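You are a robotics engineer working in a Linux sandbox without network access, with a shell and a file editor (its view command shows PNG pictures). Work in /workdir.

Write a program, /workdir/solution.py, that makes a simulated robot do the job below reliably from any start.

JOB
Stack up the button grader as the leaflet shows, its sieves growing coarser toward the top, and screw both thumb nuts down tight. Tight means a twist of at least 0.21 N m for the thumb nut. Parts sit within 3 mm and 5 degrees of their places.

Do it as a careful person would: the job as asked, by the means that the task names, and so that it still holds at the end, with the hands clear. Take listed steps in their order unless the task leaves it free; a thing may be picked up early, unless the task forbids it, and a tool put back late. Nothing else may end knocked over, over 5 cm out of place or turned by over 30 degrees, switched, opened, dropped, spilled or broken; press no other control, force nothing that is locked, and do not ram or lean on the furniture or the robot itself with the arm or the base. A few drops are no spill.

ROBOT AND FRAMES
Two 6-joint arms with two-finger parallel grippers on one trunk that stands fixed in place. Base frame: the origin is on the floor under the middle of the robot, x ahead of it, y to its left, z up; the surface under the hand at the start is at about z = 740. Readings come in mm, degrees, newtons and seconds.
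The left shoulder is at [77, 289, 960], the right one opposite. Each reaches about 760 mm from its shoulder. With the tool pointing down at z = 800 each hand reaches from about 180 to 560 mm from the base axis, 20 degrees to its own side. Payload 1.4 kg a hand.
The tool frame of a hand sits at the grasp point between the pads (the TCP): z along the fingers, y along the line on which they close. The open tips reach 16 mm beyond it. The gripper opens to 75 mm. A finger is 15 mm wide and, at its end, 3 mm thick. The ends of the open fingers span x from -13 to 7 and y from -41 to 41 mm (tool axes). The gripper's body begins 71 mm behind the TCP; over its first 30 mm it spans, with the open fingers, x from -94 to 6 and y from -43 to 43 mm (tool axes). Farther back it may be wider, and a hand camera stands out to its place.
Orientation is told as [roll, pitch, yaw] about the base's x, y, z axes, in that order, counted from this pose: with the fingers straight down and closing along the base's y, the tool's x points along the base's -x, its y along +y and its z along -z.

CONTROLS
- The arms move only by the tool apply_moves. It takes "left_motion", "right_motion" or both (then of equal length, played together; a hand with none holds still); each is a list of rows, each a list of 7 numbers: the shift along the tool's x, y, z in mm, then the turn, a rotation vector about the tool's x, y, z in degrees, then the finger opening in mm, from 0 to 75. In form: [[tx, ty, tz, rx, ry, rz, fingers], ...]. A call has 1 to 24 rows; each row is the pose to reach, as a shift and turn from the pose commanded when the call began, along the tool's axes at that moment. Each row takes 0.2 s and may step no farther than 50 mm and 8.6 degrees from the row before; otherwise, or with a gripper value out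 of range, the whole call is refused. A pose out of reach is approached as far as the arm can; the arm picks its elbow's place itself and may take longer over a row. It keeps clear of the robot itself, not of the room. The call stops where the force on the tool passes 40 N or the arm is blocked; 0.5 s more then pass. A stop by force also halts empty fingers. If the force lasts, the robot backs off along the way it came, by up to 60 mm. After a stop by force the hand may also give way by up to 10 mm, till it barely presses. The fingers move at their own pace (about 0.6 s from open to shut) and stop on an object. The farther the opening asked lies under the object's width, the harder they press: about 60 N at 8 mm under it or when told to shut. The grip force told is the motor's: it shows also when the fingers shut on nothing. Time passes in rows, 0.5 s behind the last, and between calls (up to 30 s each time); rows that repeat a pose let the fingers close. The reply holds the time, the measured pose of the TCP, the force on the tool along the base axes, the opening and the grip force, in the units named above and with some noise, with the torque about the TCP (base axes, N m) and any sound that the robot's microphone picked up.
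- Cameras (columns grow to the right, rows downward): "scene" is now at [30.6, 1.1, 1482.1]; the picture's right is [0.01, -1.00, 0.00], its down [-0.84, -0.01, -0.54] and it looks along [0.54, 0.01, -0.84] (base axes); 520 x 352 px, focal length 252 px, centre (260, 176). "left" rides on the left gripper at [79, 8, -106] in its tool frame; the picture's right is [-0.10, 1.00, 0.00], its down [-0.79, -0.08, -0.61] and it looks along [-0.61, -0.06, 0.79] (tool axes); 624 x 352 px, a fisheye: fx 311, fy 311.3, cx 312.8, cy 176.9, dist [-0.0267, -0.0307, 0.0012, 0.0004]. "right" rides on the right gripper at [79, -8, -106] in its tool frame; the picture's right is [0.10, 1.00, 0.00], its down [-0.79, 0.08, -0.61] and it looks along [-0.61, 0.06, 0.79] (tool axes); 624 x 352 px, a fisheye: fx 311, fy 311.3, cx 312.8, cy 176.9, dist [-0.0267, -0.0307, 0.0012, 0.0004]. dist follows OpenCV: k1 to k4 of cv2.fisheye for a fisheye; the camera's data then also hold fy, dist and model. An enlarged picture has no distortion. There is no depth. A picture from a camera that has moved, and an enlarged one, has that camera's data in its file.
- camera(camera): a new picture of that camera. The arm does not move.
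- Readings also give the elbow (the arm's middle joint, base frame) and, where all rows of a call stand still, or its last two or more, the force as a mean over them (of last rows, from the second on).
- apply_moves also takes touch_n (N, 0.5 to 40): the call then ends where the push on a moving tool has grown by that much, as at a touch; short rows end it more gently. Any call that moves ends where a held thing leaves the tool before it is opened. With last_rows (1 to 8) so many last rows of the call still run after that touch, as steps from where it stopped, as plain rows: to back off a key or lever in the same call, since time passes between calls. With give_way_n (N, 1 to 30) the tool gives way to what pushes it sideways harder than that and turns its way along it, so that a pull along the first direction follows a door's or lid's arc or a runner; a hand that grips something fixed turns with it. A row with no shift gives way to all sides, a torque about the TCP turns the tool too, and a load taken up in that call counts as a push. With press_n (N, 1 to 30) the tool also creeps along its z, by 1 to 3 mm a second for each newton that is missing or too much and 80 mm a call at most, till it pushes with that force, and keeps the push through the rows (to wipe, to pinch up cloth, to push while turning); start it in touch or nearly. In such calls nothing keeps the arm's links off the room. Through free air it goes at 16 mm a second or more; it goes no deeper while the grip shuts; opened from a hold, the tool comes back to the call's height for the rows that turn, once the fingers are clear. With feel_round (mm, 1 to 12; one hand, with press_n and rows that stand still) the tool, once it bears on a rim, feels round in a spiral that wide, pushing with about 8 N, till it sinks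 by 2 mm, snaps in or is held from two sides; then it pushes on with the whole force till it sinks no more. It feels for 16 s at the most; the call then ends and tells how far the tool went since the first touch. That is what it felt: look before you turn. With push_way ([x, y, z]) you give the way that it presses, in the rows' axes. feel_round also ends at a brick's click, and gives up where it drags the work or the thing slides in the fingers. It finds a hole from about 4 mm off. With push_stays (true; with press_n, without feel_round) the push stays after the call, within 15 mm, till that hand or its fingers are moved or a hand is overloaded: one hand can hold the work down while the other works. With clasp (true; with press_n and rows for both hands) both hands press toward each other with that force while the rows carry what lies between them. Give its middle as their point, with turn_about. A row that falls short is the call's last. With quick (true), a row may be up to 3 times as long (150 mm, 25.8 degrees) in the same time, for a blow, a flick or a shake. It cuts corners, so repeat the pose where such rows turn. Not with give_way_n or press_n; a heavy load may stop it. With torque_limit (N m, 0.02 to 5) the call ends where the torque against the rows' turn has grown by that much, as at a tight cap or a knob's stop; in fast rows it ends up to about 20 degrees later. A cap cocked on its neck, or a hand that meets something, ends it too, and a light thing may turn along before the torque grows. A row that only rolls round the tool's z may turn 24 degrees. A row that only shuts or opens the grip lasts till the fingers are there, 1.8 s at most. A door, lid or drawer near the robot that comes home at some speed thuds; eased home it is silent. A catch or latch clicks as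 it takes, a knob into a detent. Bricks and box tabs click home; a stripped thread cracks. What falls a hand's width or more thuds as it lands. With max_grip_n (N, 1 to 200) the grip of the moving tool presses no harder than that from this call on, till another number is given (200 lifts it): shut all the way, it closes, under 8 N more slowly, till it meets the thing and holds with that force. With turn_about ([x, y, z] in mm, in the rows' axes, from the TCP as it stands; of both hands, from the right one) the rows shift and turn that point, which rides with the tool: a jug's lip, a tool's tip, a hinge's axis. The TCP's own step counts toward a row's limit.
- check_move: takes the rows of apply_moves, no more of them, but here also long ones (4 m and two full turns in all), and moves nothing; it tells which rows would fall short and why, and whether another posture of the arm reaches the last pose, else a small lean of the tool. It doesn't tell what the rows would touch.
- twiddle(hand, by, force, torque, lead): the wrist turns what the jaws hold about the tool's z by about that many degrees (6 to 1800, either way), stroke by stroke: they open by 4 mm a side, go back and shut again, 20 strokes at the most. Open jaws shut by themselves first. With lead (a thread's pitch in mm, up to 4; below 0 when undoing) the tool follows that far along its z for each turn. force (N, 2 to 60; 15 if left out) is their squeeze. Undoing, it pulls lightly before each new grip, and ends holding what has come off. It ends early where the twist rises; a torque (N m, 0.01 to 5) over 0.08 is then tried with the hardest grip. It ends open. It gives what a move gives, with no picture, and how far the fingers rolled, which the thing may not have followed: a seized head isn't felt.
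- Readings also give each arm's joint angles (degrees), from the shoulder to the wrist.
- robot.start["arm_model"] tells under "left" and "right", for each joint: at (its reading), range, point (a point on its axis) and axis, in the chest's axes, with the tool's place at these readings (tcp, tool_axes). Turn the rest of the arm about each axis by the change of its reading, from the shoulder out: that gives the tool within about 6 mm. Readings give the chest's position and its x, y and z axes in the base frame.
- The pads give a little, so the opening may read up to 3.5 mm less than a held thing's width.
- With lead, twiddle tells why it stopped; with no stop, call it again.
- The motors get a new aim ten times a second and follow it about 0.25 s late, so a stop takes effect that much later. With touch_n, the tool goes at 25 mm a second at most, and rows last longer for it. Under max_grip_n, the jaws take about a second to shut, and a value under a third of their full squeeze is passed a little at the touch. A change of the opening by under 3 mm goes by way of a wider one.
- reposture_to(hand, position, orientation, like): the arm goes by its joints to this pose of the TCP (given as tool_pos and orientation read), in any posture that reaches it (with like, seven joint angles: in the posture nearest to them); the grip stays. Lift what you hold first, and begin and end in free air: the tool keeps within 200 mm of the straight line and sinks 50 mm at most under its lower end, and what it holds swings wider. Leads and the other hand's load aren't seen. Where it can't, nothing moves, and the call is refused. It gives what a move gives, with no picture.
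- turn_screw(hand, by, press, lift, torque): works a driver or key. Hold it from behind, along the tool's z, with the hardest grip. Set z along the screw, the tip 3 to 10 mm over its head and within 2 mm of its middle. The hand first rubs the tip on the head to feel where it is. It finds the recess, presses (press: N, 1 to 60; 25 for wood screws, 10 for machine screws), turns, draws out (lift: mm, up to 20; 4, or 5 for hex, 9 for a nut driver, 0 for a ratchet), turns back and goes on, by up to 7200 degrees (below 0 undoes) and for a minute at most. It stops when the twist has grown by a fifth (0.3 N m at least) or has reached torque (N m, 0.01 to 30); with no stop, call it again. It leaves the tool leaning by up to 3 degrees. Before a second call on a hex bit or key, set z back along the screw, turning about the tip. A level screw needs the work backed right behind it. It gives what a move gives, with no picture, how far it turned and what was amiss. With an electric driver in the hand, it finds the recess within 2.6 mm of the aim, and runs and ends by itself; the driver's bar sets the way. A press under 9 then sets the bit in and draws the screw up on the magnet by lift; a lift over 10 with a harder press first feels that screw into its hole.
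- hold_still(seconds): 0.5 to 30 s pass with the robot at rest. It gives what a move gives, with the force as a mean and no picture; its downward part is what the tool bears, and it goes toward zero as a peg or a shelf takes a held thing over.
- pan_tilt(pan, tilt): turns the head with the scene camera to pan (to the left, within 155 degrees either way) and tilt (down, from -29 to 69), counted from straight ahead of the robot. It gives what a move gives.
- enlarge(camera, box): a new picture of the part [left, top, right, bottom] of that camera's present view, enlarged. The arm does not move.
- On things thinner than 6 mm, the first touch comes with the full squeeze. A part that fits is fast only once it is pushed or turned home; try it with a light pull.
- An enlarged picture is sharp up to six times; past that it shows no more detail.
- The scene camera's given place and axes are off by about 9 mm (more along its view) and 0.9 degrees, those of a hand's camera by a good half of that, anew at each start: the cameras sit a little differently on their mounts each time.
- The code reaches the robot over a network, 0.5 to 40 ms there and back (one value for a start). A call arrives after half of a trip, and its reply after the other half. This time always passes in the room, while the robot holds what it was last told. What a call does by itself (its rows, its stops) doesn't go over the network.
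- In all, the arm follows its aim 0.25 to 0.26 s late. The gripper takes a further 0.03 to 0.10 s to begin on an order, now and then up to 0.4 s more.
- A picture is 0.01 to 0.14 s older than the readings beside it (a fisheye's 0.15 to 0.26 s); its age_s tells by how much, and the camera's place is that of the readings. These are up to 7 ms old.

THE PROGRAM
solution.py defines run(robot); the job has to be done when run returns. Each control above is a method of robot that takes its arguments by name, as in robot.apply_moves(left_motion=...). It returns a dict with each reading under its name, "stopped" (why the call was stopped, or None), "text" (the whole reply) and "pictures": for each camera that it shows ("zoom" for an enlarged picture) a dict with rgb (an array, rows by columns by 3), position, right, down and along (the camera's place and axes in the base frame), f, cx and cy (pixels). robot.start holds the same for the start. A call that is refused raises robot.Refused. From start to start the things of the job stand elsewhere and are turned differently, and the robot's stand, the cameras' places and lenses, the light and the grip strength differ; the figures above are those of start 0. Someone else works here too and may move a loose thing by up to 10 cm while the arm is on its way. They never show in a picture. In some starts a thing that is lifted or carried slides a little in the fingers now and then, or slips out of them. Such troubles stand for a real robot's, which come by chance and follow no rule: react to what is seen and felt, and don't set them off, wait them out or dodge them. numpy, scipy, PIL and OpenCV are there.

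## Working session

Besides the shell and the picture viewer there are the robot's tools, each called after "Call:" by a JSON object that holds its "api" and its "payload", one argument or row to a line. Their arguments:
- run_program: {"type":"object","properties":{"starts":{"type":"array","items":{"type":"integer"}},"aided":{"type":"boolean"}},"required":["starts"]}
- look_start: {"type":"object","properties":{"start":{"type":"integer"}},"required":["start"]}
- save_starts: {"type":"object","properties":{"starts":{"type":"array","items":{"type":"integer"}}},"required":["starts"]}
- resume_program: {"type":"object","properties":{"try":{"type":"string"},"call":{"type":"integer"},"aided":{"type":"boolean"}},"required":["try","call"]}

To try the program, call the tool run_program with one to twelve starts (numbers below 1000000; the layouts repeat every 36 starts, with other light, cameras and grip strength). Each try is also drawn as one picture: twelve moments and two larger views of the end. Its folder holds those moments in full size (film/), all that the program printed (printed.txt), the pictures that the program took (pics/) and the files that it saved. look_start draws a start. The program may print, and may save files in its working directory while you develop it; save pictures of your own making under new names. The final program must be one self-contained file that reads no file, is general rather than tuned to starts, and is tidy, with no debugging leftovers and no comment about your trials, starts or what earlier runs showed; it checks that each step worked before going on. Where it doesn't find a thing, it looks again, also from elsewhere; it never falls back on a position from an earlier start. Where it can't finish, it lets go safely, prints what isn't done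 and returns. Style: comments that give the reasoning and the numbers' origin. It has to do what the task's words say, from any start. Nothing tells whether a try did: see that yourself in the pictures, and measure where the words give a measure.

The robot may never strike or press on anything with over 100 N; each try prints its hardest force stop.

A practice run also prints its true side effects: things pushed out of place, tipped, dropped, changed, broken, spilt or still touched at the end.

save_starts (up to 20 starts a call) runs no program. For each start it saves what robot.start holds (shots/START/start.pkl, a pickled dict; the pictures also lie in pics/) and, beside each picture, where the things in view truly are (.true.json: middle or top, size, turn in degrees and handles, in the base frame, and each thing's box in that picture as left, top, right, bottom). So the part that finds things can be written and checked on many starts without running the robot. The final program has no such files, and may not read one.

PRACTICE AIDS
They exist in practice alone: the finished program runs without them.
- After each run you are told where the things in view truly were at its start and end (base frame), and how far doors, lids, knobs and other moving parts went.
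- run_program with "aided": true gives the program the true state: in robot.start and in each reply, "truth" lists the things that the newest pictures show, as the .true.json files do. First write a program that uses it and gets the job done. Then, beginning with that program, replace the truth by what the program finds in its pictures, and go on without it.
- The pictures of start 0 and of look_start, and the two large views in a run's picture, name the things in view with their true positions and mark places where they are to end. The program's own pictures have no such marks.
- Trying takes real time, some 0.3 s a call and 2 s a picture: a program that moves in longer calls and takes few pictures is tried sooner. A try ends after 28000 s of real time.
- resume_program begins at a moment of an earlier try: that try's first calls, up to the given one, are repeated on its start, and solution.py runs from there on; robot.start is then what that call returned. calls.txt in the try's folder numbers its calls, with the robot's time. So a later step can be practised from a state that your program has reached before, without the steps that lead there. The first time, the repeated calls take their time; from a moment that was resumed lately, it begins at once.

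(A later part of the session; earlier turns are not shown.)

```bash
cd /workdir; ls; ls dev dev/src; wc -l dev/src/*.py; cat dev/build.sh dev/resume.sh; cat dev/src/10_geometry.py
```

```text
__pycache__
dev
dist.py
pics
runs
shots
solution.py
start0
dev:
bed.py
build.sh
cal1.pkl
cal1.py
cal2.py
cal3.py
col0.py
col1.py
core.py
e1.py
e2.py
e3.py
e4.py
e5.py
e6.py
e7.py
e8.py
fing1.py
fing2.pkl
fing2.py
fit0.py
fit1.py
fits.py
geo.py
geo2.py
geo3.py
harness.py
ikfit.py
ikfit2.py
ikres.py
kin0.py
lay.py
layouts.pkl
lays.py
leadfit.py
leads.py
lib0.py
mont.py
nutfit.py
plot_t.py
replay.py
resume.sh
shapes1.py
src
stiff.py
t_eye.py
tones.pkl
x_ik.py
x_nut.py
x_rec.py

dev/src:
10_geometry.py
20_belief.py
30_eyes.py
40_arm.py
45_room.py
50_job.py
  277 dev/src/10_geometry.py
   76 dev/src/20_belief.py
  379 dev/src/30_eyes.py
  289 dev/src/40_arm.py
  160 dev/src/45_room.py
  190 dev/src/50_job.py
 1371 total
#!/bin/sh
cd /workdir; cat dev/src/*.py > dev/core.py
if [ "$1" = final ]; then cp dev/core.py solution.py; else cat dev/core.py dev/harness.py $1 > solution.py; fi
python3 -c "import ast;ast.parse(open('/workdir/solution.py').read())" && wc -l solution.py
#!/bin/sh
# usage: resume.sh runs/X/ck_N.bin [extra]
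cd /workdir; dev/build.sh $2; echo "RESUME = '$(base64 -w0 $1)'" >> solution.py
"""Stack up the button grader as its leaflet shows and screw both thumb nuts down tight.

The parts fit within about a millimetre, while the arms' readings are off by ten times that
and their joints are soft and sticky. So the program rests on three things:

* one Kalman filter over the places of all parts and the errors of arms and cameras, fed by
  fitting the parts' outlines to the pictures (Belief, Eyes);
* a servo that leads each joint's command by that joint's friction (Arm);
* a planner that picks hand, grip and way for each part from a clearance model (Room).

Lengths are in mm, angles in degrees, forces in N. Poses are 4 x 4 matrices.
"""
import itertools
import math
from collections import namedtuple

import cv2
import numpy as np
from scipy.linalg import block_diag
from scipy.spatial import ConvexHull
from scipy.spatial.transform import Rotation

TABLE = 740.0                     # height of the table top, from the task
DOWN = np.diag([-1.0, 1.0, -1.0])  # the tool's axes at roll = pitch = yaw = 0, from the task


class Trouble(Exception):
    """A step did not work; the text says what was seen or felt."""


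# ---------------------------------------------------------------------------------- geometry

def pose(place=(0, 0, 0), axes=np.eye(3)):
    result = np.eye(4)
    result[:3, :3], result[:3, 3] = axes, place
    return result


def turn(vector):
    return cv2.Rodrigues(np.radians(np.asarray(vector, float)))[0]


def spin(angle):
    return pose(axes=turn([0, 0, angle]))


def nudge(step):
    """The pose for a shift and a rotation vector, six numbers in all."""
    return pose(step[:3], turn(step[3:]))


def inverse(poses):
    return np.linalg.inv(poses)


def gap(start, end):
    """Shift and rotation vector from one pose to another, in the axes they are given in."""
    swing = end[..., :3, :3] @ np.swapaxes(start[..., :3, :3], -1, -2)
    angles = Rotation.from_matrix(swing.reshape(-1, 3, 3)).as_rotvec(degrees=True)
    return np.concatenate([end[..., :3, 3] - start[..., :3, 3],
                           angles.reshape(swing.shape[:-1])], axis=-1)


def shifted(start, step):
    """The pose moved by a shift, and turned by a rotation vector, in the outer axes."""
    axes = turn(step[3:]) @ start[:3, :3] if len(step) > 3 else start[:3, :3]
    return pose(start[:3, 3] + step[:3], axes)


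def raised(poses, height):
    result = np.array(poses)
    result[..., 2, 3] += height
    return result


def carry(poses, points):
    return np.asarray(points) @ np.swapaxes(poses[..., :3, :3], -1, -2) + poses[..., None, :3, 3]


def length(vectors):
    return np.linalg.norm(vectors, axis=-1)


def unit(vectors):
    return vectors / (length(vectors)[..., None] + 1e-12)


def skew(vector):
    return np.cross(np.eye(3), vector)


def transfer(offset):
    """How a small move of a frame shows in a frame fixed to it, each in its own axes."""
    back = offset[:3, :3].T
    return np.block([[back, -np.radians(back @ skew(offset[:3, 3]))], [np.zeros((3, 3)), back]])


def aimed(heading, pitch):
    """Tool axes with the fingers leaning by pitch from straight down toward heading."""
    return turn([0, 0, heading]) @ turn([0, -pitch, 0]) @ DOWN


def yaw_of(place):
    return math.degrees(math.atan2(place[1, 0], place[0, 0]))


def tilt_of(place):
    return math.degrees(math.acos(min(1.0, place[2, 2])))


def levelled(place):
    """The same place and yaw, but standing upright on the table."""
    return pose([place[0, 3], place[1, 3], TABLE]) @ spin(yaw_of(place))


class Tube:
    """An upright tube, or with no bore a cylinder, whose axis stands at x."""

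    def __init__(self, bore, radius, bottom, top, x=0.0):
        self.bore, self.radius, self.bottom, self.top, self.x = bore, radius, bottom, top, x

    def pierced(self, points, rays, first, last, skin):
        """Which of the rays pass more than skin deep through it between first and last."""
        rise = np.where(abs(rays[:, 2]) < 1e-9, 1e-9, rays[:, 2])
        low = (self.bottom + skin - points[:, 2]) / rise
        high = (self.top - skin - points[:, 2]) / rise
        enter = np.maximum(np.minimum(low, high), first)
        leave = np.minimum(np.maximum(low, high), last)
        flat, along = points[:, :2] - [self.x, 0], rays[:, :2]
        nearest = np.clip(-(flat * along).sum(1) / ((along ** 2).sum(1) + 1e-12), enter, leave)
        near, *ends = (length(flat + t[:, None] * along) for t in (nearest, enter, leave))
        return ((enter <= leave) & (near < self.radius - skin)
                & (np.maximum(*ends) > self.bore + skin))

    def distance(self, points):
        radius = np.hypot(points[..., 0] - self.x, points[..., 1])
        side = np.maximum(radius - self.radius, self.bore - radius if self.bore else -np.inf)
        end = np.maximum(points[..., 2] - self.top, self.bottom - points[..., 2])
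        return np.where((side > 0) & (end > 0), np.hypot(side, end), np.maximum(side, end))


class Hull:
    """The convex solid around some corners."""

    def __init__(self, corners):
        planes = np.unique(ConvexHull(corners).equations.round(6), axis=0)
        self.normals, self.offsets = planes[:, :3].T, planes[:, 3]

    def pierced(self, points, rays, first, last, skin):
        slope = rays @ self.normals
        slope[abs(slope) < 1e-9] = 1e-9
        crossing = -(points @ self.normals + self.offsets + skin) / slope
        return (np.where(slope < 0, crossing, first).max(1).clip(first)
                <= np.where(slope > 0, crossing, last).min(1).clip(None, last))

    def distance(self, points):
        """Exact for a box, whose faces meet at right angles."""
        over = points @ self.normals + self.offsets
        return length(over.clip(0)) + over.max(-1).clip(None, 0)


def block(xs, ys, zs):
    return Hull(list(itertools.product(xs, ys, zs)))


def rectangle(x, y, z):
    corners = [(x, y, z), (-x, y, z), (-x, -y, z), (x, -y, z)]
    return list(zip(corners, corners[1:] + corners[:1]))


def pierced(solids, points, rays, first, last, skin):
    return np.any([solid.pierced(points, rays, first, last, skin) for solid in solids], axis=0)


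class Shape:
    """What a thing looks like and where it is solid, z counted from its underside.

    Its edges are rings (x, radius, z), the two flanks of upright walls (x, radius, bottom, top)
    and straight lines. Only the solids in `painted` show its colour: bare metal flanks mirror
    the table.
    """

    def __init__(self, colour, radius, height, solids, painted, rings=(), walls=(), lines=(),
                 handling=None):
        self.colour, self.radius, self.height, self.handling = colour, radius, height, handling
        self.solids, self.painted = solids, painted
        self.rings, self.walls, self.lines = rings, walls, lines

    def edges(self, eye, spacing):
        """Points along the edges as seen from eye, and the edges' directions there."""
        points, ways, lines = [], [], list(self.lines)
        for x, radius, z in self.rings:
            a = np.linspace(0, 2 * np.pi, int(2 * np.pi * radius / spacing) + 3, endpoint=False)
            points.append(np.c_[x + radius * np.cos(a), radius * np.sin(a), z + 0 * a])
            ways.append(np.c_[-np.sin(a), np.cos(a), 0 * a])
        for x, radius, bottom, top in self.walls:
            toward = math.atan2(eye[1], eye[0] - x)
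            spread = math.acos(min(1.0, radius / math.hypot(eye[0] - x, eye[1])))
            for a in (toward - spread, toward + spread):
                foot = x + radius * math.cos(a), radius * math.sin(a)
                lines.append(((*foot, bottom), (*foot, top)))
        for start, end in np.array(lines, float):
            count = int(length(end - start) / spacing) + 1
            points.append(start + (np.arange(count)[:, None] + 0.5) / count * (end - start))
            ways.append(np.tile(unit(end - start), (count, 1)))
        return np.vstack(points), np.vstack(ways)


# --------------------------------------------------------------------------------- the parts
# All sizes were measured by fitting these outlines to close pictures of the parts.

ROD_X, ROD_TOP = 67.0, 175.0


# How a part is taken: beside its axis by `aside`, with the spot of the pads that lies `depth`
# beyond the TCP at `height`; it is `width` thick there and the fingers come down `play` wider.
# It weighs `weight`, and meets its seat (a bore's rim or a rod's tip) `entry` above its place.
Handling = namedtuple('Handling', 'aside height depth width play squeeze weight entry')


def tray(colour, bare=False):
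    """A sieve or the pan: a wall on a spigot that enters the bore below with 0.5 mm of play."""
    return Shape(colour, 50, 31,
                 [Tube(46.5, 50, 7, 30.2), Tube(47.5, 50, 7, 31), Tube(0, 46, 0, 7)],
                 [Tube(0, 50, 30.99 if bare else 7, 31)],
                 rings=[(0, 50, 31), (0, 47.5, 31), (0, 46.5, 30), (0, 50, 7)],
                 walls=[(0, 50, 7, 31)], handling=Handling(48, 22, 8, 3.5, 14, 40, 0.6, 7))


PLATE = block((-84.9, 84.9), (-57.4, 57.4), (2.8, 12.8))
RODS = [Tube(0, 4, 0, ROD_TOP, x) for x in (ROD_X, -ROD_X)]
BASE = Shape('green', 102, ROD_TOP, [PLATE, Tube(46.75, 51.8, 12.8, 20.6), *RODS], [PLATE],
             rings=[(0, 51.8, 20.6), (0, 46.75, 20.6), (ROD_X, 3.3, ROD_TOP),
                    (-ROD_X, 3.3, ROD_TOP)],
             walls=[(x, 3.95, 14, 172) for x in (ROD_X, -ROD_X)],
             lines=rectangle(84.9, 57.4, 12.8) + rectangle(84.9, 57.4, 2.8))
LID = Shape('white', 50, 35, [Tube(0, 50, 7, 10), Tube(0, 46, 0, 7), Tube(0, 8, 0, 34)],
            [Tube(0, 50, 7, 10)], rings=[(0, 50, 10), (0, 50, 7)], walls=[(0, 8, 10, 33)],
            handling=Handling(0, 25, 7, 16, 20, 40, 0.6, 7))
BAR = Shape('grey', 85, 12, [block((-83, 83), (-16, 16), (0, 12))],
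            [block((-83, 83), (-16, 16), (11.9, 12))],
            rings=[(0, 10, 12), (ROD_X, 5.4, 12), (-ROD_X, 5.4, 12)], lines=rectangle(83, 16, 12),
            handling=Handling(0, 7.5, 12, 32, 14, 50, 1.2, 31))
COLLAR = Shape('dark', 11, 10, [Tube(4.5, 11, 1, 9), Tube(5.3, 11, 0, 10)],
               [Tube(0, 11, 0.2, 9.8)],
               rings=[(0, 11, 9.8), (0, 11, 0.2), (0, 5.3, 10)], walls=[(0, 11, 0, 10)],
               handling=Handling(0, 7, 12, 22, 14, 25, 0.05, 19))
NUT_BODY = [Tube(0, 15.5, 9.4, 19.1), Tube(0, 13, 9.4, 21), Tube(0, 9.7, 0, 9.4)]
NUT = Shape('brass', 16, 21, NUT_BODY, NUT_BODY,
            rings=[(0, 13, 21), (0, 15.5, 19.1), (0, 15.5, 9.4), (0, 9.7, 0)],
            walls=[(0, 15.5, 9.4, 19.1), (0, 9.7, 0, 9.4)],
            handling=Handling(0, 14.5, 8, 31, 14, 30, 0.4, 9))

# The leaflet's order, each part with the height of its underside in the finished stack. The
# sieves' labels read 11 (pink), 14 (teal), 17 (orange) and 20 mm (purple): coarser to the top.
STACK = [('catch pan', tray('grey', bare=True), 14), ('pink sieve', tray('pink'), 38),
         ('teal sieve', tray('teal'), 62), ('orange sieve', tray('orange'), 86),
         ('purple sieve', tray('purple'), 110), ('lid', LID, 134), ('clamp bar', BAR, 144),
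         ('collar', COLLAR, 156), ('collar', COLLAR, 156),
         ('thumb nut', NUT, 166), ('thumb nut', NUT, 166)]


def gripper(width):
    """The fingers at an opening, in tool axes, from corners triangulated in hand pictures."""
    solids, lines = [], []
    for side in (1, -1):
        def corners(*points):
            return [(x, side * (width / 2 + y), z) for x, y, z in points]
        edge = corners((5.9, 0, 15.9), (5.9, 2.7, 15.9), (5.9, 7.6, -11.5), (6, 16.1, -31.6),
                       (6.8, 24.5, -53.6))
        tip = corners((-2.3, 0, 13), (-2.3, 2.5, 13))
        waist = corners((5.9, 0, -11.5), (-18, 0, -11.5), (-18, 5, -11.5)) + edge[2:3]
        root = corners((7, 25, -66), (4, 3, -66), (-53, 0, -66), (-53, 15, -66))
        solids += [Hull(edge[:2] + tip + waist), Hull(edge[3:] + waist + root)]
        lines += zip(edge, edge[1:])
    carriage = block((-94, 10), (-70, 70), (-101, -62))
    return Shape('dark', 70, 0, solids + [carriage], solids, lines=lines)
```

```bash
cd /workdir; cat dev/src/20_belief.py dev/src/30_eyes.py
```

```text
# -------------------------------------------------------------------------------- the filter

class Belief:
    """Everything that is only roughly known, with one covariance over all its errors."""

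    def __init__(self):
        self.items, self.cov = [], np.zeros((0, 0))

    def enrol(self, item, sigma):
        item.slots = slice(len(self.cov), len(self.cov) + len(sigma))
        self.cov = block_diag(self.cov, np.diag(np.square(sigma)))
        self.items.append(item)

    def save(self):
        return [item.value for item in self.items], self.cov.copy()

    def restore(self, saved, error=None):
        """Go back to a saved belief, corrected by error if one is given."""
        self.cov = saved[1].copy()
        for item, value in zip(self.items, saved[0]):
            item.value = value if error is None else item.corrected(value, error[item.slots])


class Frame:
    """A pose relative to a parent; its error is a small move in its own axes."""

    def __init__(self, belief, parent, value, sigma):
        self.belief, self.parent, self.value = belief, parent, value
        belief.enrol(self, sigma)

    @staticmethod
    def corrected(value, error):
        return value @ nudge(error)

    def pose(self):
        return self.value if self.parent is None else self.parent.pose() @ self.value

    def jacobian(self):
        """How all errors of the belief move this frame."""
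        if self.parent is None:
            result = np.zeros((6, len(self.belief.cov)))
        else:
            result = transfer(self.value) @ self.parent.jacobian()
        result[:, self.slots] += np.eye(6)
        return result

    def loosen(self, sigma, keep=1.0):
        """Become less sure by sigma, keeping only a share of the present error."""
        cov = self.belief.cov
        cov[self.slots] *= keep
        cov[:, self.slots] *= keep
        cov[self.slots, self.slots] += np.diag(np.square(sigma))

    def put(self, parent, value, sigma):
        self.parent, self.value = parent, value
        self.loosen(sigma, keep=0.0)


def loose(shift, angle):
    return np.array([shift] * 3 + [angle] * 3, float)


def sliding(shift, angle):
    """The doubt about a thing that stands flat on something."""
    return np.array([shift, shift, 0.05, 0.03, 0.03, angle])


class Part(Frame):
    """A piece of the grader. Its parent is nothing (on the table), a hand or the base."""

    def __init__(self, belief, name, shape, level=0.0):
        super().__init__(belief, None, np.eye(4), np.zeros(6))
        self.name, self.shape, self.level = name, shape, level
        self.known = False


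# ------------------------------------------------------------------------------------ seeing

# A pixel's tone is (log red/green, log blue/green, log brightness) less the same for the table's
# wood, which cancels each camera's cast and gain. In pictures of the parts, the hues of a paint
# lie along a short line: (one end, other end, radius, darkest, brightest). Black plastic has a
# second look where its flanks mirror the wood.
PAINTS = {'pink': [((0.42, 0.38), (0.8, 0.78), 0.16, -1.4, 0.4)],
          'purple': [((0, 0.5), (0, 0.92), 0.13, -1.4, 0.4)],
          'teal': [((-0.45, 0.02), (-1.35, 0.12), 0.11, -1.5, 0.3)],
          'orange': [((0.2, -0.33), (0.33, -1.05), 0.14, -1.4, 0.5)],
          'brass': [((0.05, -0.45), (0.13, -0.85), 0.19, -1.4, 0.7)],
          'grey': [((-0.21, 0.25), (-0.18, 0.22), 0.09, -0.6, 0.8)],
          'white': [((-0.19, 0.23), (-0.15, 0.19), 0.09, -0.25, 0.8)],
          'green': [((-0.42, 0.2), (-0.21, 0.08), 0.08, -1.7, -0.15)],
          'dark': [((-0.19, 0.27), (-0.1, 0.14), 0.09, -3, -0.55),
                   ((-0.1, 0.14), (0, 0), 0.08, -3, -1.15)],
          'wood': [((-0.02, 0.02), (0.03, -0.03), 0.08, -0.6, 0.6)]}
GOOD_FIT = 0.5      # share of an outline on edges: true fits give about 0.8, false ones under 0.3

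# The table is mapped in cells of 2 mm over all that the hands can reach.
CELL = 2.0
GRID = np.stack(np.meshgrid(np.arange(160, 800, CELL), np.arange(-540, 540, CELL),
                            indexing='ij'), axis=-1)


def camera_pose(picture):
    left, _, right = np.linalg.svd(np.c_[picture['right'], picture['down'], picture['along']])
    return pose(picture['position'], left @ right)


def sample(layer, pixels, blend=cv2.INTER_LINEAR, border=cv2.BORDER_REPLICATE):
    pixels = pixels.astype(np.float32)
    return cv2.remap(layer, pixels[..., 0], pixels[..., 1], blend, borderMode=border)


class Camera(Frame):
    def __init__(self, belief, name, picture, parent, value, sigma):
        super().__init__(belief, parent, value, sigma)
        self.name, self.wood = name, None
        self.focal, self.centre = picture['f'], np.array([picture['cx'], picture['cy']])
        self.size = np.array(picture['rgb'].shape[1::-1])
        self.fisheye = picture.get('model') == 'fisheye'

    def box(self, points):
        """The part of the plain picture that holds the points, at most six times enlarged."""
        local = carry(inverse(self.pose()), points)
        off_axis = np.arctan2(length(local[:, :2]), local[:, 2]).clip(0, 1.2)
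        radius = self.focal * (off_axis if self.fisheye else np.tan(off_axis))
        pixels = (self.centre + unit(local[:, :2]) * radius[:, None]).clip(0, self.size)
        half = np.maximum(np.ptp(pixels, axis=0), self.size / 6) / 2
        if self.fisheye:        # comes back square anyway
            half = np.minimum(half.max(), [200, 176])
        middle = ((pixels.min(0) + pixels.max(0)) / 2).clip(half, self.size - half)
        return [float(value) for value in (*(middle - half), *(middle + half))]


class Sight:
    """One enlarged, and so undistorted, picture."""

    def __init__(self, picture, camera):
        self.camera, self.focal = camera, picture['f']
        self.centre = np.array([picture['cx'], picture['cy']]) - 0.5
        self.image = cv2.GaussianBlur(picture['rgb'].astype(np.float32), (0, 0), 0.8)
        self.size = np.array(self.image.shape[1::-1])
        log = np.log(self.image + 12)
        tone = np.dstack([log[..., 0] - log[..., 1], log[..., 2] - log[..., 1], log.mean(-1)])
        if camera.wood is None:
            camera.wood = self.find_wood(tone[::4, ::4].reshape(-1, 3))
        self.tone, self.layers = tone - camera.wood, {}

    @staticmethod
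    def find_wood(tones):
        """Close in on the commonest tone near that of pale wood under white light."""
        wood = np.float32([0.2, -0.28, 4.9])
        for radius in (0.2, 0.14, 0.1, 0.07):
            near = (length(tones[:, :2] - wood[:2]) < radius) & (tones[:, 2] > 4.2)
            if near.mean() > 0.05:
                wood = np.median(tones[near], axis=0)
                wood[2] = np.quantile(tones[near, 2], 0.75)     # some of it lies in shadow
        return wood

    def painted(self, colour):
        """From 0 to 1, how well each pixel matches a paint."""
        if colour not in self.layers:
            layer, light = np.float32(0), self.tone[..., 2]
            for start, end, radius, darkest, brightest in PAINTS[colour]:
                hue, line = self.tone[..., :2] - np.float32(start), np.float32(end) - start
                along = np.clip(hue @ line / (line @ line), 0, 1)
                match = np.minimum(1.5 - length(hue - along[..., None] * line) / radius,
                                   1 + np.minimum(light - darkest, brightest - light) / 0.2)
                layer = np.maximum(layer, match.clip(0, 1))
            self.layers[colour] = np.float32(layer)
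        return self.layers[colour]

    def pixels(self, local):
        return self.centre + self.focal * local[..., :2] / np.maximum(local[..., 2:], 1e-3)

    def from_above(self, colour, height):
        """A paint's matches laid out on the table's grid, for things of that height."""
        points = np.dstack([GRID, np.full(GRID.shape[:2], TABLE + height)])
        pixels = self.pixels(carry(inverse(self.camera.pose()), points)).clip(-9, 2000)
        return sample(self.painted(colour), pixels, border=cv2.BORDER_CONSTANT)


class Outline:
    """Where a picture should show a thing's edges, and how they move with the thing."""

    def __init__(self, sight, thing, scene):
        self.sight, self.thing, shape = sight, thing, thing.shape
        place = thing.pose()
        self.seen = inverse(sight.camera.pose()) @ place
        eye = inverse(self.seen)[:3, 3]
        self.scale = sight.focal / length(eye)                  # pixels to the mm
        self.fine = max(2, round(0.7 * self.scale))             # flutes and bevels are that big
        points, ways = shape.edges(eye, max(9 / self.scale, 1.0))
        rays = eye - points
        side = unit(np.cross(ways, rays))
        outward = (pierced(shape.painted, points - 0.3 * side, rays, -9, 9, 0).astype(int)
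                   - pierced(shape.painted, points + 0.3 * side, rays, -9, 9, 0))
        side[outward < 0] *= -1
        local = carry(self.seen, points)
        pixels = sight.pixels(local)
        keep = (local[:, 2] > 30) & ((pixels > 3) & (pixels < sight.size - 4)).all(1)
        keep &= ~pierced(shape.solids, points, rays, 0, 1, 0.25)
        for other, other_place in scene:
            if other is not thing and keep.any():
                keep[keep] = ~self.hidden(points[keep], eye, other, inverse(other_place) @ place)
        self.border = outward[keep] != 0                        # paint on one side only
        self.in_view = self.border.sum() / max(1, (outward != 0).sum())
        across = (side[keep] @ self.seen[:3, :3].T)[:, :2]
        self.pixels, self.normals = pixels[keep], unit(across)
        gain = sight.focal / (local[keep, 2] * length(across))
        # Columns: the thing's six moves, then a swelling of its border by glare and blur.
        self.slopes = np.c_[gain[:, None] * side[keep],
                            gain[:, None] * np.radians(np.cross(points, side))[keep], self.border]

    @staticmethod
    def hidden(points, eye, other, into):
        points, eye = carry(into, points), carry(into, [eye])[0]
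        rays, shape = eye - points, other.shape
        if isinstance(other, Part):
            if not Tube(0, shape.radius, 0, shape.height).pierced(points, rays, 0, 1, 0).any():
                return np.zeros(len(points), bool)
            return pierced(shape.solids, points, rays, 0, 1, 0.25)
        return pierced(shape.solids, points, rays, 0, 1, -1.5)  # fingers are known less well

    def search(self, reach):
        """Find the picture's edge near each point: its offset and how much to trust it.

        From far off only a step out of the thing's paint counts; from close by any edge does.
        """
        steps = np.arange(-reach - 3, reach + 3.01, 0.5)
        lines = self.pixels[:, None] + steps[:, None] * self.normals[:, None]
        tones = sample(self.sight.image, lines, cv2.INTER_CUBIC)
        paint = sample(self.sight.painted(self.thing.shape.colour), lines)
        slope = length(tones[:, 7:-3] - tones[:, 3:-7]) / 2
        middle, steps = slope[:, 1:-1], steps[6:-6]
        peak = (middle >= slope[:, :-2]) & (middle > slope[:, 2:]) & (middle > 1.5)
        step_out = np.clip(paint[:, 1:-11] - paint[:, 11:-1], 0, 1)
        close = reach <= self.fine + 1
        strength = peak * middle / (middle + 5) * np.where(self.border[:, None],
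                                                           step_out + 0.15 * close, 0.4 * close)
        rows = np.arange(len(lines))
        best = (strength * np.exp(-(steps / reach) ** 2)).argmax(1)
        before, top, after = (slope[rows, best + k] for k in range(3))
        self.trust = strength[rows, best]
        self.offsets = steps[best] + np.clip(
            0.25 * (before - after) / np.minimum(before - 2 * top + after, -1e-6), -0.5, 0.5)
        self.inside = paint[:, :paint.shape[1] // 2].max(1)

    def score(self):
        """The share of the border that lies on an edge with the right paint inside."""
        if not self.border.any():
            return 0.0
        self.search(self.fine)
        hit = (self.trust > 0) & (abs(self.offsets) < 0.7 * self.fine) & (self.inside > 0.25)
        return hit[self.border].mean()

    def contrast(self, reach):
        """For every shift of up to reach quarter-size pixels: paint inside less paint outside."""
        small = cv2.resize(self.sight.painted(self.thing.shape.colour), None, fx=0.25, fy=0.25,
                           interpolation=cv2.INTER_AREA)
        small = np.pad(small, reach + 4, mode='edge')
        total = np.zeros((2 * reach + 1,) * 2)
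        for sign in (1, -1):
            spots = (self.pixels - sign * 7 * self.normals)[self.border]
            for x, y in ((spots + 0.5) // 4 + 4).astype(int):
                total += sign * small[y:y + 2 * reach + 1, x:x + 2 * reach + 1]
        return total


class Eyes:
    """Takes pictures and corrects the belief by them."""

    def __init__(self, robot, belief, parts):
        self.robot, self.belief, self.parts = robot, belief, parts
        self.grippers, self.table, self.clear = [], None, None

    def shoot(self, camera, points):
        reply = self.robot.enlarge(camera=camera.name, box=camera.box(points))
        return Sight(reply['pictures']['zoom'], camera)

    @staticmethod
    def around(parts, margin):
        """The corners of a box about each part."""
        corners = []
        for part in parts:
            x, y = part.shape.radius + margin, (16 if part.shape is BAR else 0) + margin
            y = y if part.shape is BAR else x
            corners.append(carry(part.pose(), list(itertools.product(
                (-x, x), (-y, y), (-margin / 2, part.shape.height + margin / 2)))))
        return np.vstack(corners)

    def outlines(self, sight, things):
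        scene = [(other, other.pose()) for other in self.parts if other.known]
        scene += [(hand, hand.pose()) for hand in self.grippers]
        return [Outline(sight, thing, scene) for thing in things]

    def doubt(self, sight, outlines):
        """How the belief's errors move each thing before the camera, and the covariance of that.

        To it comes what no belief explains: shapes true to a tenth of a millimetre, and borders
        that swell or shrink by some tenths of a pixel.
        """
        camera = sight.camera.jacobian()
        link = np.vstack([np.r_[line.thing.jacobian() - transfer(line.seen) @ camera,
                                np.zeros((1, camera.shape[1]))] for line in outlines])
        noise = np.concatenate([np.r_[loose(0.08, 0.1), math.hypot(0.4, 0.12 * line.scale)]
                                for line in outlines])
        return link, link @ self.belief.cov @ link.T + np.diag(noise ** 2)

    def absorb(self, sight, things):
        """An iterated Kalman update by the things' edges; gives each thing's score."""
        belief, unsure = self.belief, 1.0
        saved, error = belief.save(), np.zeros(len(self.belief.cov))
        for round_ in range(10):
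            outlines = [line for line in self.outlines(sight, things) if line.border.any()]
            if not outlines:
                belief.restore(saved)
                return dict.fromkeys(things, 0.0)
            link, spread = self.doubt(sight, outlines)
            slopes = block_diag(*(line.slopes for line in outlines))
            owner = np.repeat(np.arange(len(outlines)), [len(line.pixels) for line in outlines])
            blur = np.sqrt(((slopes @ spread) * slopes).sum(1))
            blur = np.array([np.quantile(blur[owner == k], 0.9) for k in range(len(outlines))])
            fine = np.array([line.fine for line in outlines])
            reach = np.maximum(fine, np.clip(3 * blur, 3, 30) * unsure).round()
            if round_ == 0 and blur.min() > 5:
                # Too unsure to tell edges apart: first slide all outlines together.
                cells = int(min(3.5 * blur.max(), 160) / 4)
                total = sum(line.contrast(cells) for line in outlines)
                slide = 4 * (np.array(np.unravel_index(total.argmax(), total.shape))[::-1] - cells)
                offsets = np.concatenate([line.normals @ slide for line in outlines])
                trust, reach = np.ones(len(offsets)), np.full(len(outlines), 200.0)
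            else:
                for line, far in zip(outlines, reach):
                    line.search(far)
                offsets = np.concatenate([line.offsets for line in outlines])
                trust = np.concatenate([line.trust for line in outlines])
                unsure *= 0.64
            prior, moves = -link @ error, np.zeros(len(spread))
            for narrow in (1.2, 0.6, 0.36, 0.24, 0.2):      # outliers count less and less
                miss = (offsets - slopes @ moves) / np.maximum(0.8, narrow * reach[owner])
                weight = trust / (1 + miss ** 2) ** 2 / np.clip(0.15 * reach[owner], 0.5, 8) ** 2
                facts = slopes.T @ (weight[:, None] * slopes)
                blend = np.linalg.inv(np.eye(len(spread)) + facts @ spread)
                pull = blend @ (slopes.T @ (weight * offsets) - facts @ prior)
                moves = prior + spread @ pull
            error = saved[1] @ link.T @ pull
            belief.restore(saved, error)
            if round_ >= 2 and (reach == fine).all() and abs(slopes @ moves).mean() < 0.3:
                break
        cov = belief.cov - belief.cov @ link.T @ blend @ facts @ link @ belief.cov
        belief.cov = (cov + cov.T) / 2
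        return {line.thing: line.score() for line in self.outlines(sight, things)}

    def recover(self, sight, part):
        """Fit a part afresh that is not quite where it should be; keep the fit if it is good."""
        saved = self.belief.save()
        for shift, angle in ((3, 3), (12, 8)):
            part.loosen(sliding(shift, angle) if part.parent is None else loose(shift / 2, angle))
            if self.absorb(sight, [part])[part] >= GOOD_FIT:
                return True
            self.belief.restore(saved)
        return False

    def study(self, sight, wanted=()):
        """Fit all that a picture shows well enough; gives the parts that fitted."""
        shown = {line.thing: line for line in
                 self.outlines(sight, [part for part in self.parts if part.known])
                 if line.border.sum() >= 10 and (line.in_view > 0.2 or line.thing in wanted)}
        things, saved = list(shown), self.belief.save()
        scores = self.absorb(sight, things)
        fitted = [thing for thing in things if scores[thing] >= GOOD_FIT]
        if len(fitted) < len(things):
            self.belief.restore(saved)
            self.absorb(sight, fitted)
        for part, line in shown.items():
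            if part not in fitted and (part in wanted or line.in_view > 0.6):
                if self.recover(sight, part):
                    fitted.append(part)
                elif part.parent is None and line.in_view > 0.6:
                    line.search(3)
                    part.known = line.inside[line.border].mean() > 0.3    # else it has gone
        return fitted

    def map_table(self, sights):
        """Mark the bare wood, and as the table all that the largest stretch of it spans."""
        wood = np.max([sight.from_above('wood', 0) for sight in sights], axis=0)
        self.clear = cv2.blur(wood, (3, 3)) > 0.4
        broad = cv2.morphologyEx(np.uint8(self.clear), cv2.MORPH_OPEN, np.ones((9, 9)))
        _, labels, sizes, _ = cv2.connectedComponentsWithStats(broad)
        if len(sizes) < 2:
            raise Trouble('the table is not to be seen')
        spots = cv2.findNonZero(np.uint8(labels == 1 + sizes[1:, cv2.CC_STAT_AREA].argmax()))
        self.table = cv2.fillConvexPoly(0 * broad, cv2.convexHull(spots), 1) > 0

    @staticmethod
    def stencil(part, yaw):
        """A part's painted top and a strip around it, as weights on the table's grid."""
        span = np.arange(-62, 63) * CELL
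        spots = np.stack(np.meshgrid(span, span, indexing='ij'), -1)
        out = footprint(part, spin(yaw), spots)
        rim = 8 if 'sieve' in part.name else 99                 # the wood shows through a mesh
        inner, outer = (out < 0) & (out > -rim), (out > 6) & (out < 16)
        return np.float32(inner / inner.sum() - outer / outer.sum())

    def candidates(self, part, sights):
        """The likeliest places for a part that no known part takes up, best first."""
        shape = part.shape
        height = {BASE: 13, LID: 10, NUT: 17}.get(shape, shape.height)

        def layer(colour, z):
            return np.max([sight.from_above(colour, z) for sight in sights], axis=0)
        paint = layer(shape.colour, height)
        yaws = range(0, 180, 10) if shape in (BASE, BAR) else [0]
        match = np.array([cv2.filter2D(paint, -1, self.stencil(part, yaw)) for yaw in yaws])
        match *= cv2.dilate(np.uint8(self.table), np.ones((21, 21)))    # may overhang the edge
        if shape is LID:        # its black knob tells it from the pan
            match = (match + np.minimum(match, cv2.blur(layer('dark', 24), (7, 7)))) / 2
        for other in self.parts:
            if other.known and other.pose()[2, 3] < TABLE + 5:
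                match[:, footprint(other) < min(shape.radius, 16) - 6] = 0
        for _ in range(4):
            k, i, j = np.unravel_index(match.argmax(), match.shape)
            if match[k, i, j] < 0.15:
                return
            yield pose([*GRID[i, j], TABLE]) @ spin(yaws[k])
            match[:, length(GRID - GRID[i, j]) < 25] = 0

    def find(self, part, sights):
        """Try the likely places of a part, each in a close picture of its own."""
        saved = self.belief.save()
        for place in self.candidates(part, sights):
            part.put(None, place, sliding(6, 6))
            sight = self.shoot(sights[0].camera, self.around([part], 25))
            if self.absorb(sight, [part])[part] >= GOOD_FIT:
                part.known = True
                return
            self.belief.restore(saved)


def footprint(part, place=None, points=GRID, spread=False):
    """How far spots on the table lie outside a part's ground plan.

    With spread the plan takes in what the part hides from the scene camera, some 0.6 of its
    height behind it.
    """
    place = part.pose() if place is None else place
    if spread:
        behind = 0.6 * min(part.shape.height, 35) * unit(place[:2, 3])
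        return np.minimum(footprint(part, place, points), footprint(part, place, points - behind))
    local = (points - place[:2, 3]) @ place[:2, :2]
    if part.shape in (BASE, BAR):
        over = abs(local) - ([85, 57.5] if part.shape is BASE else [83, 16])
        return length(over.clip(0)) + over.max(-1).clip(None, 0)
    return length(local) - part.shape.radius
```

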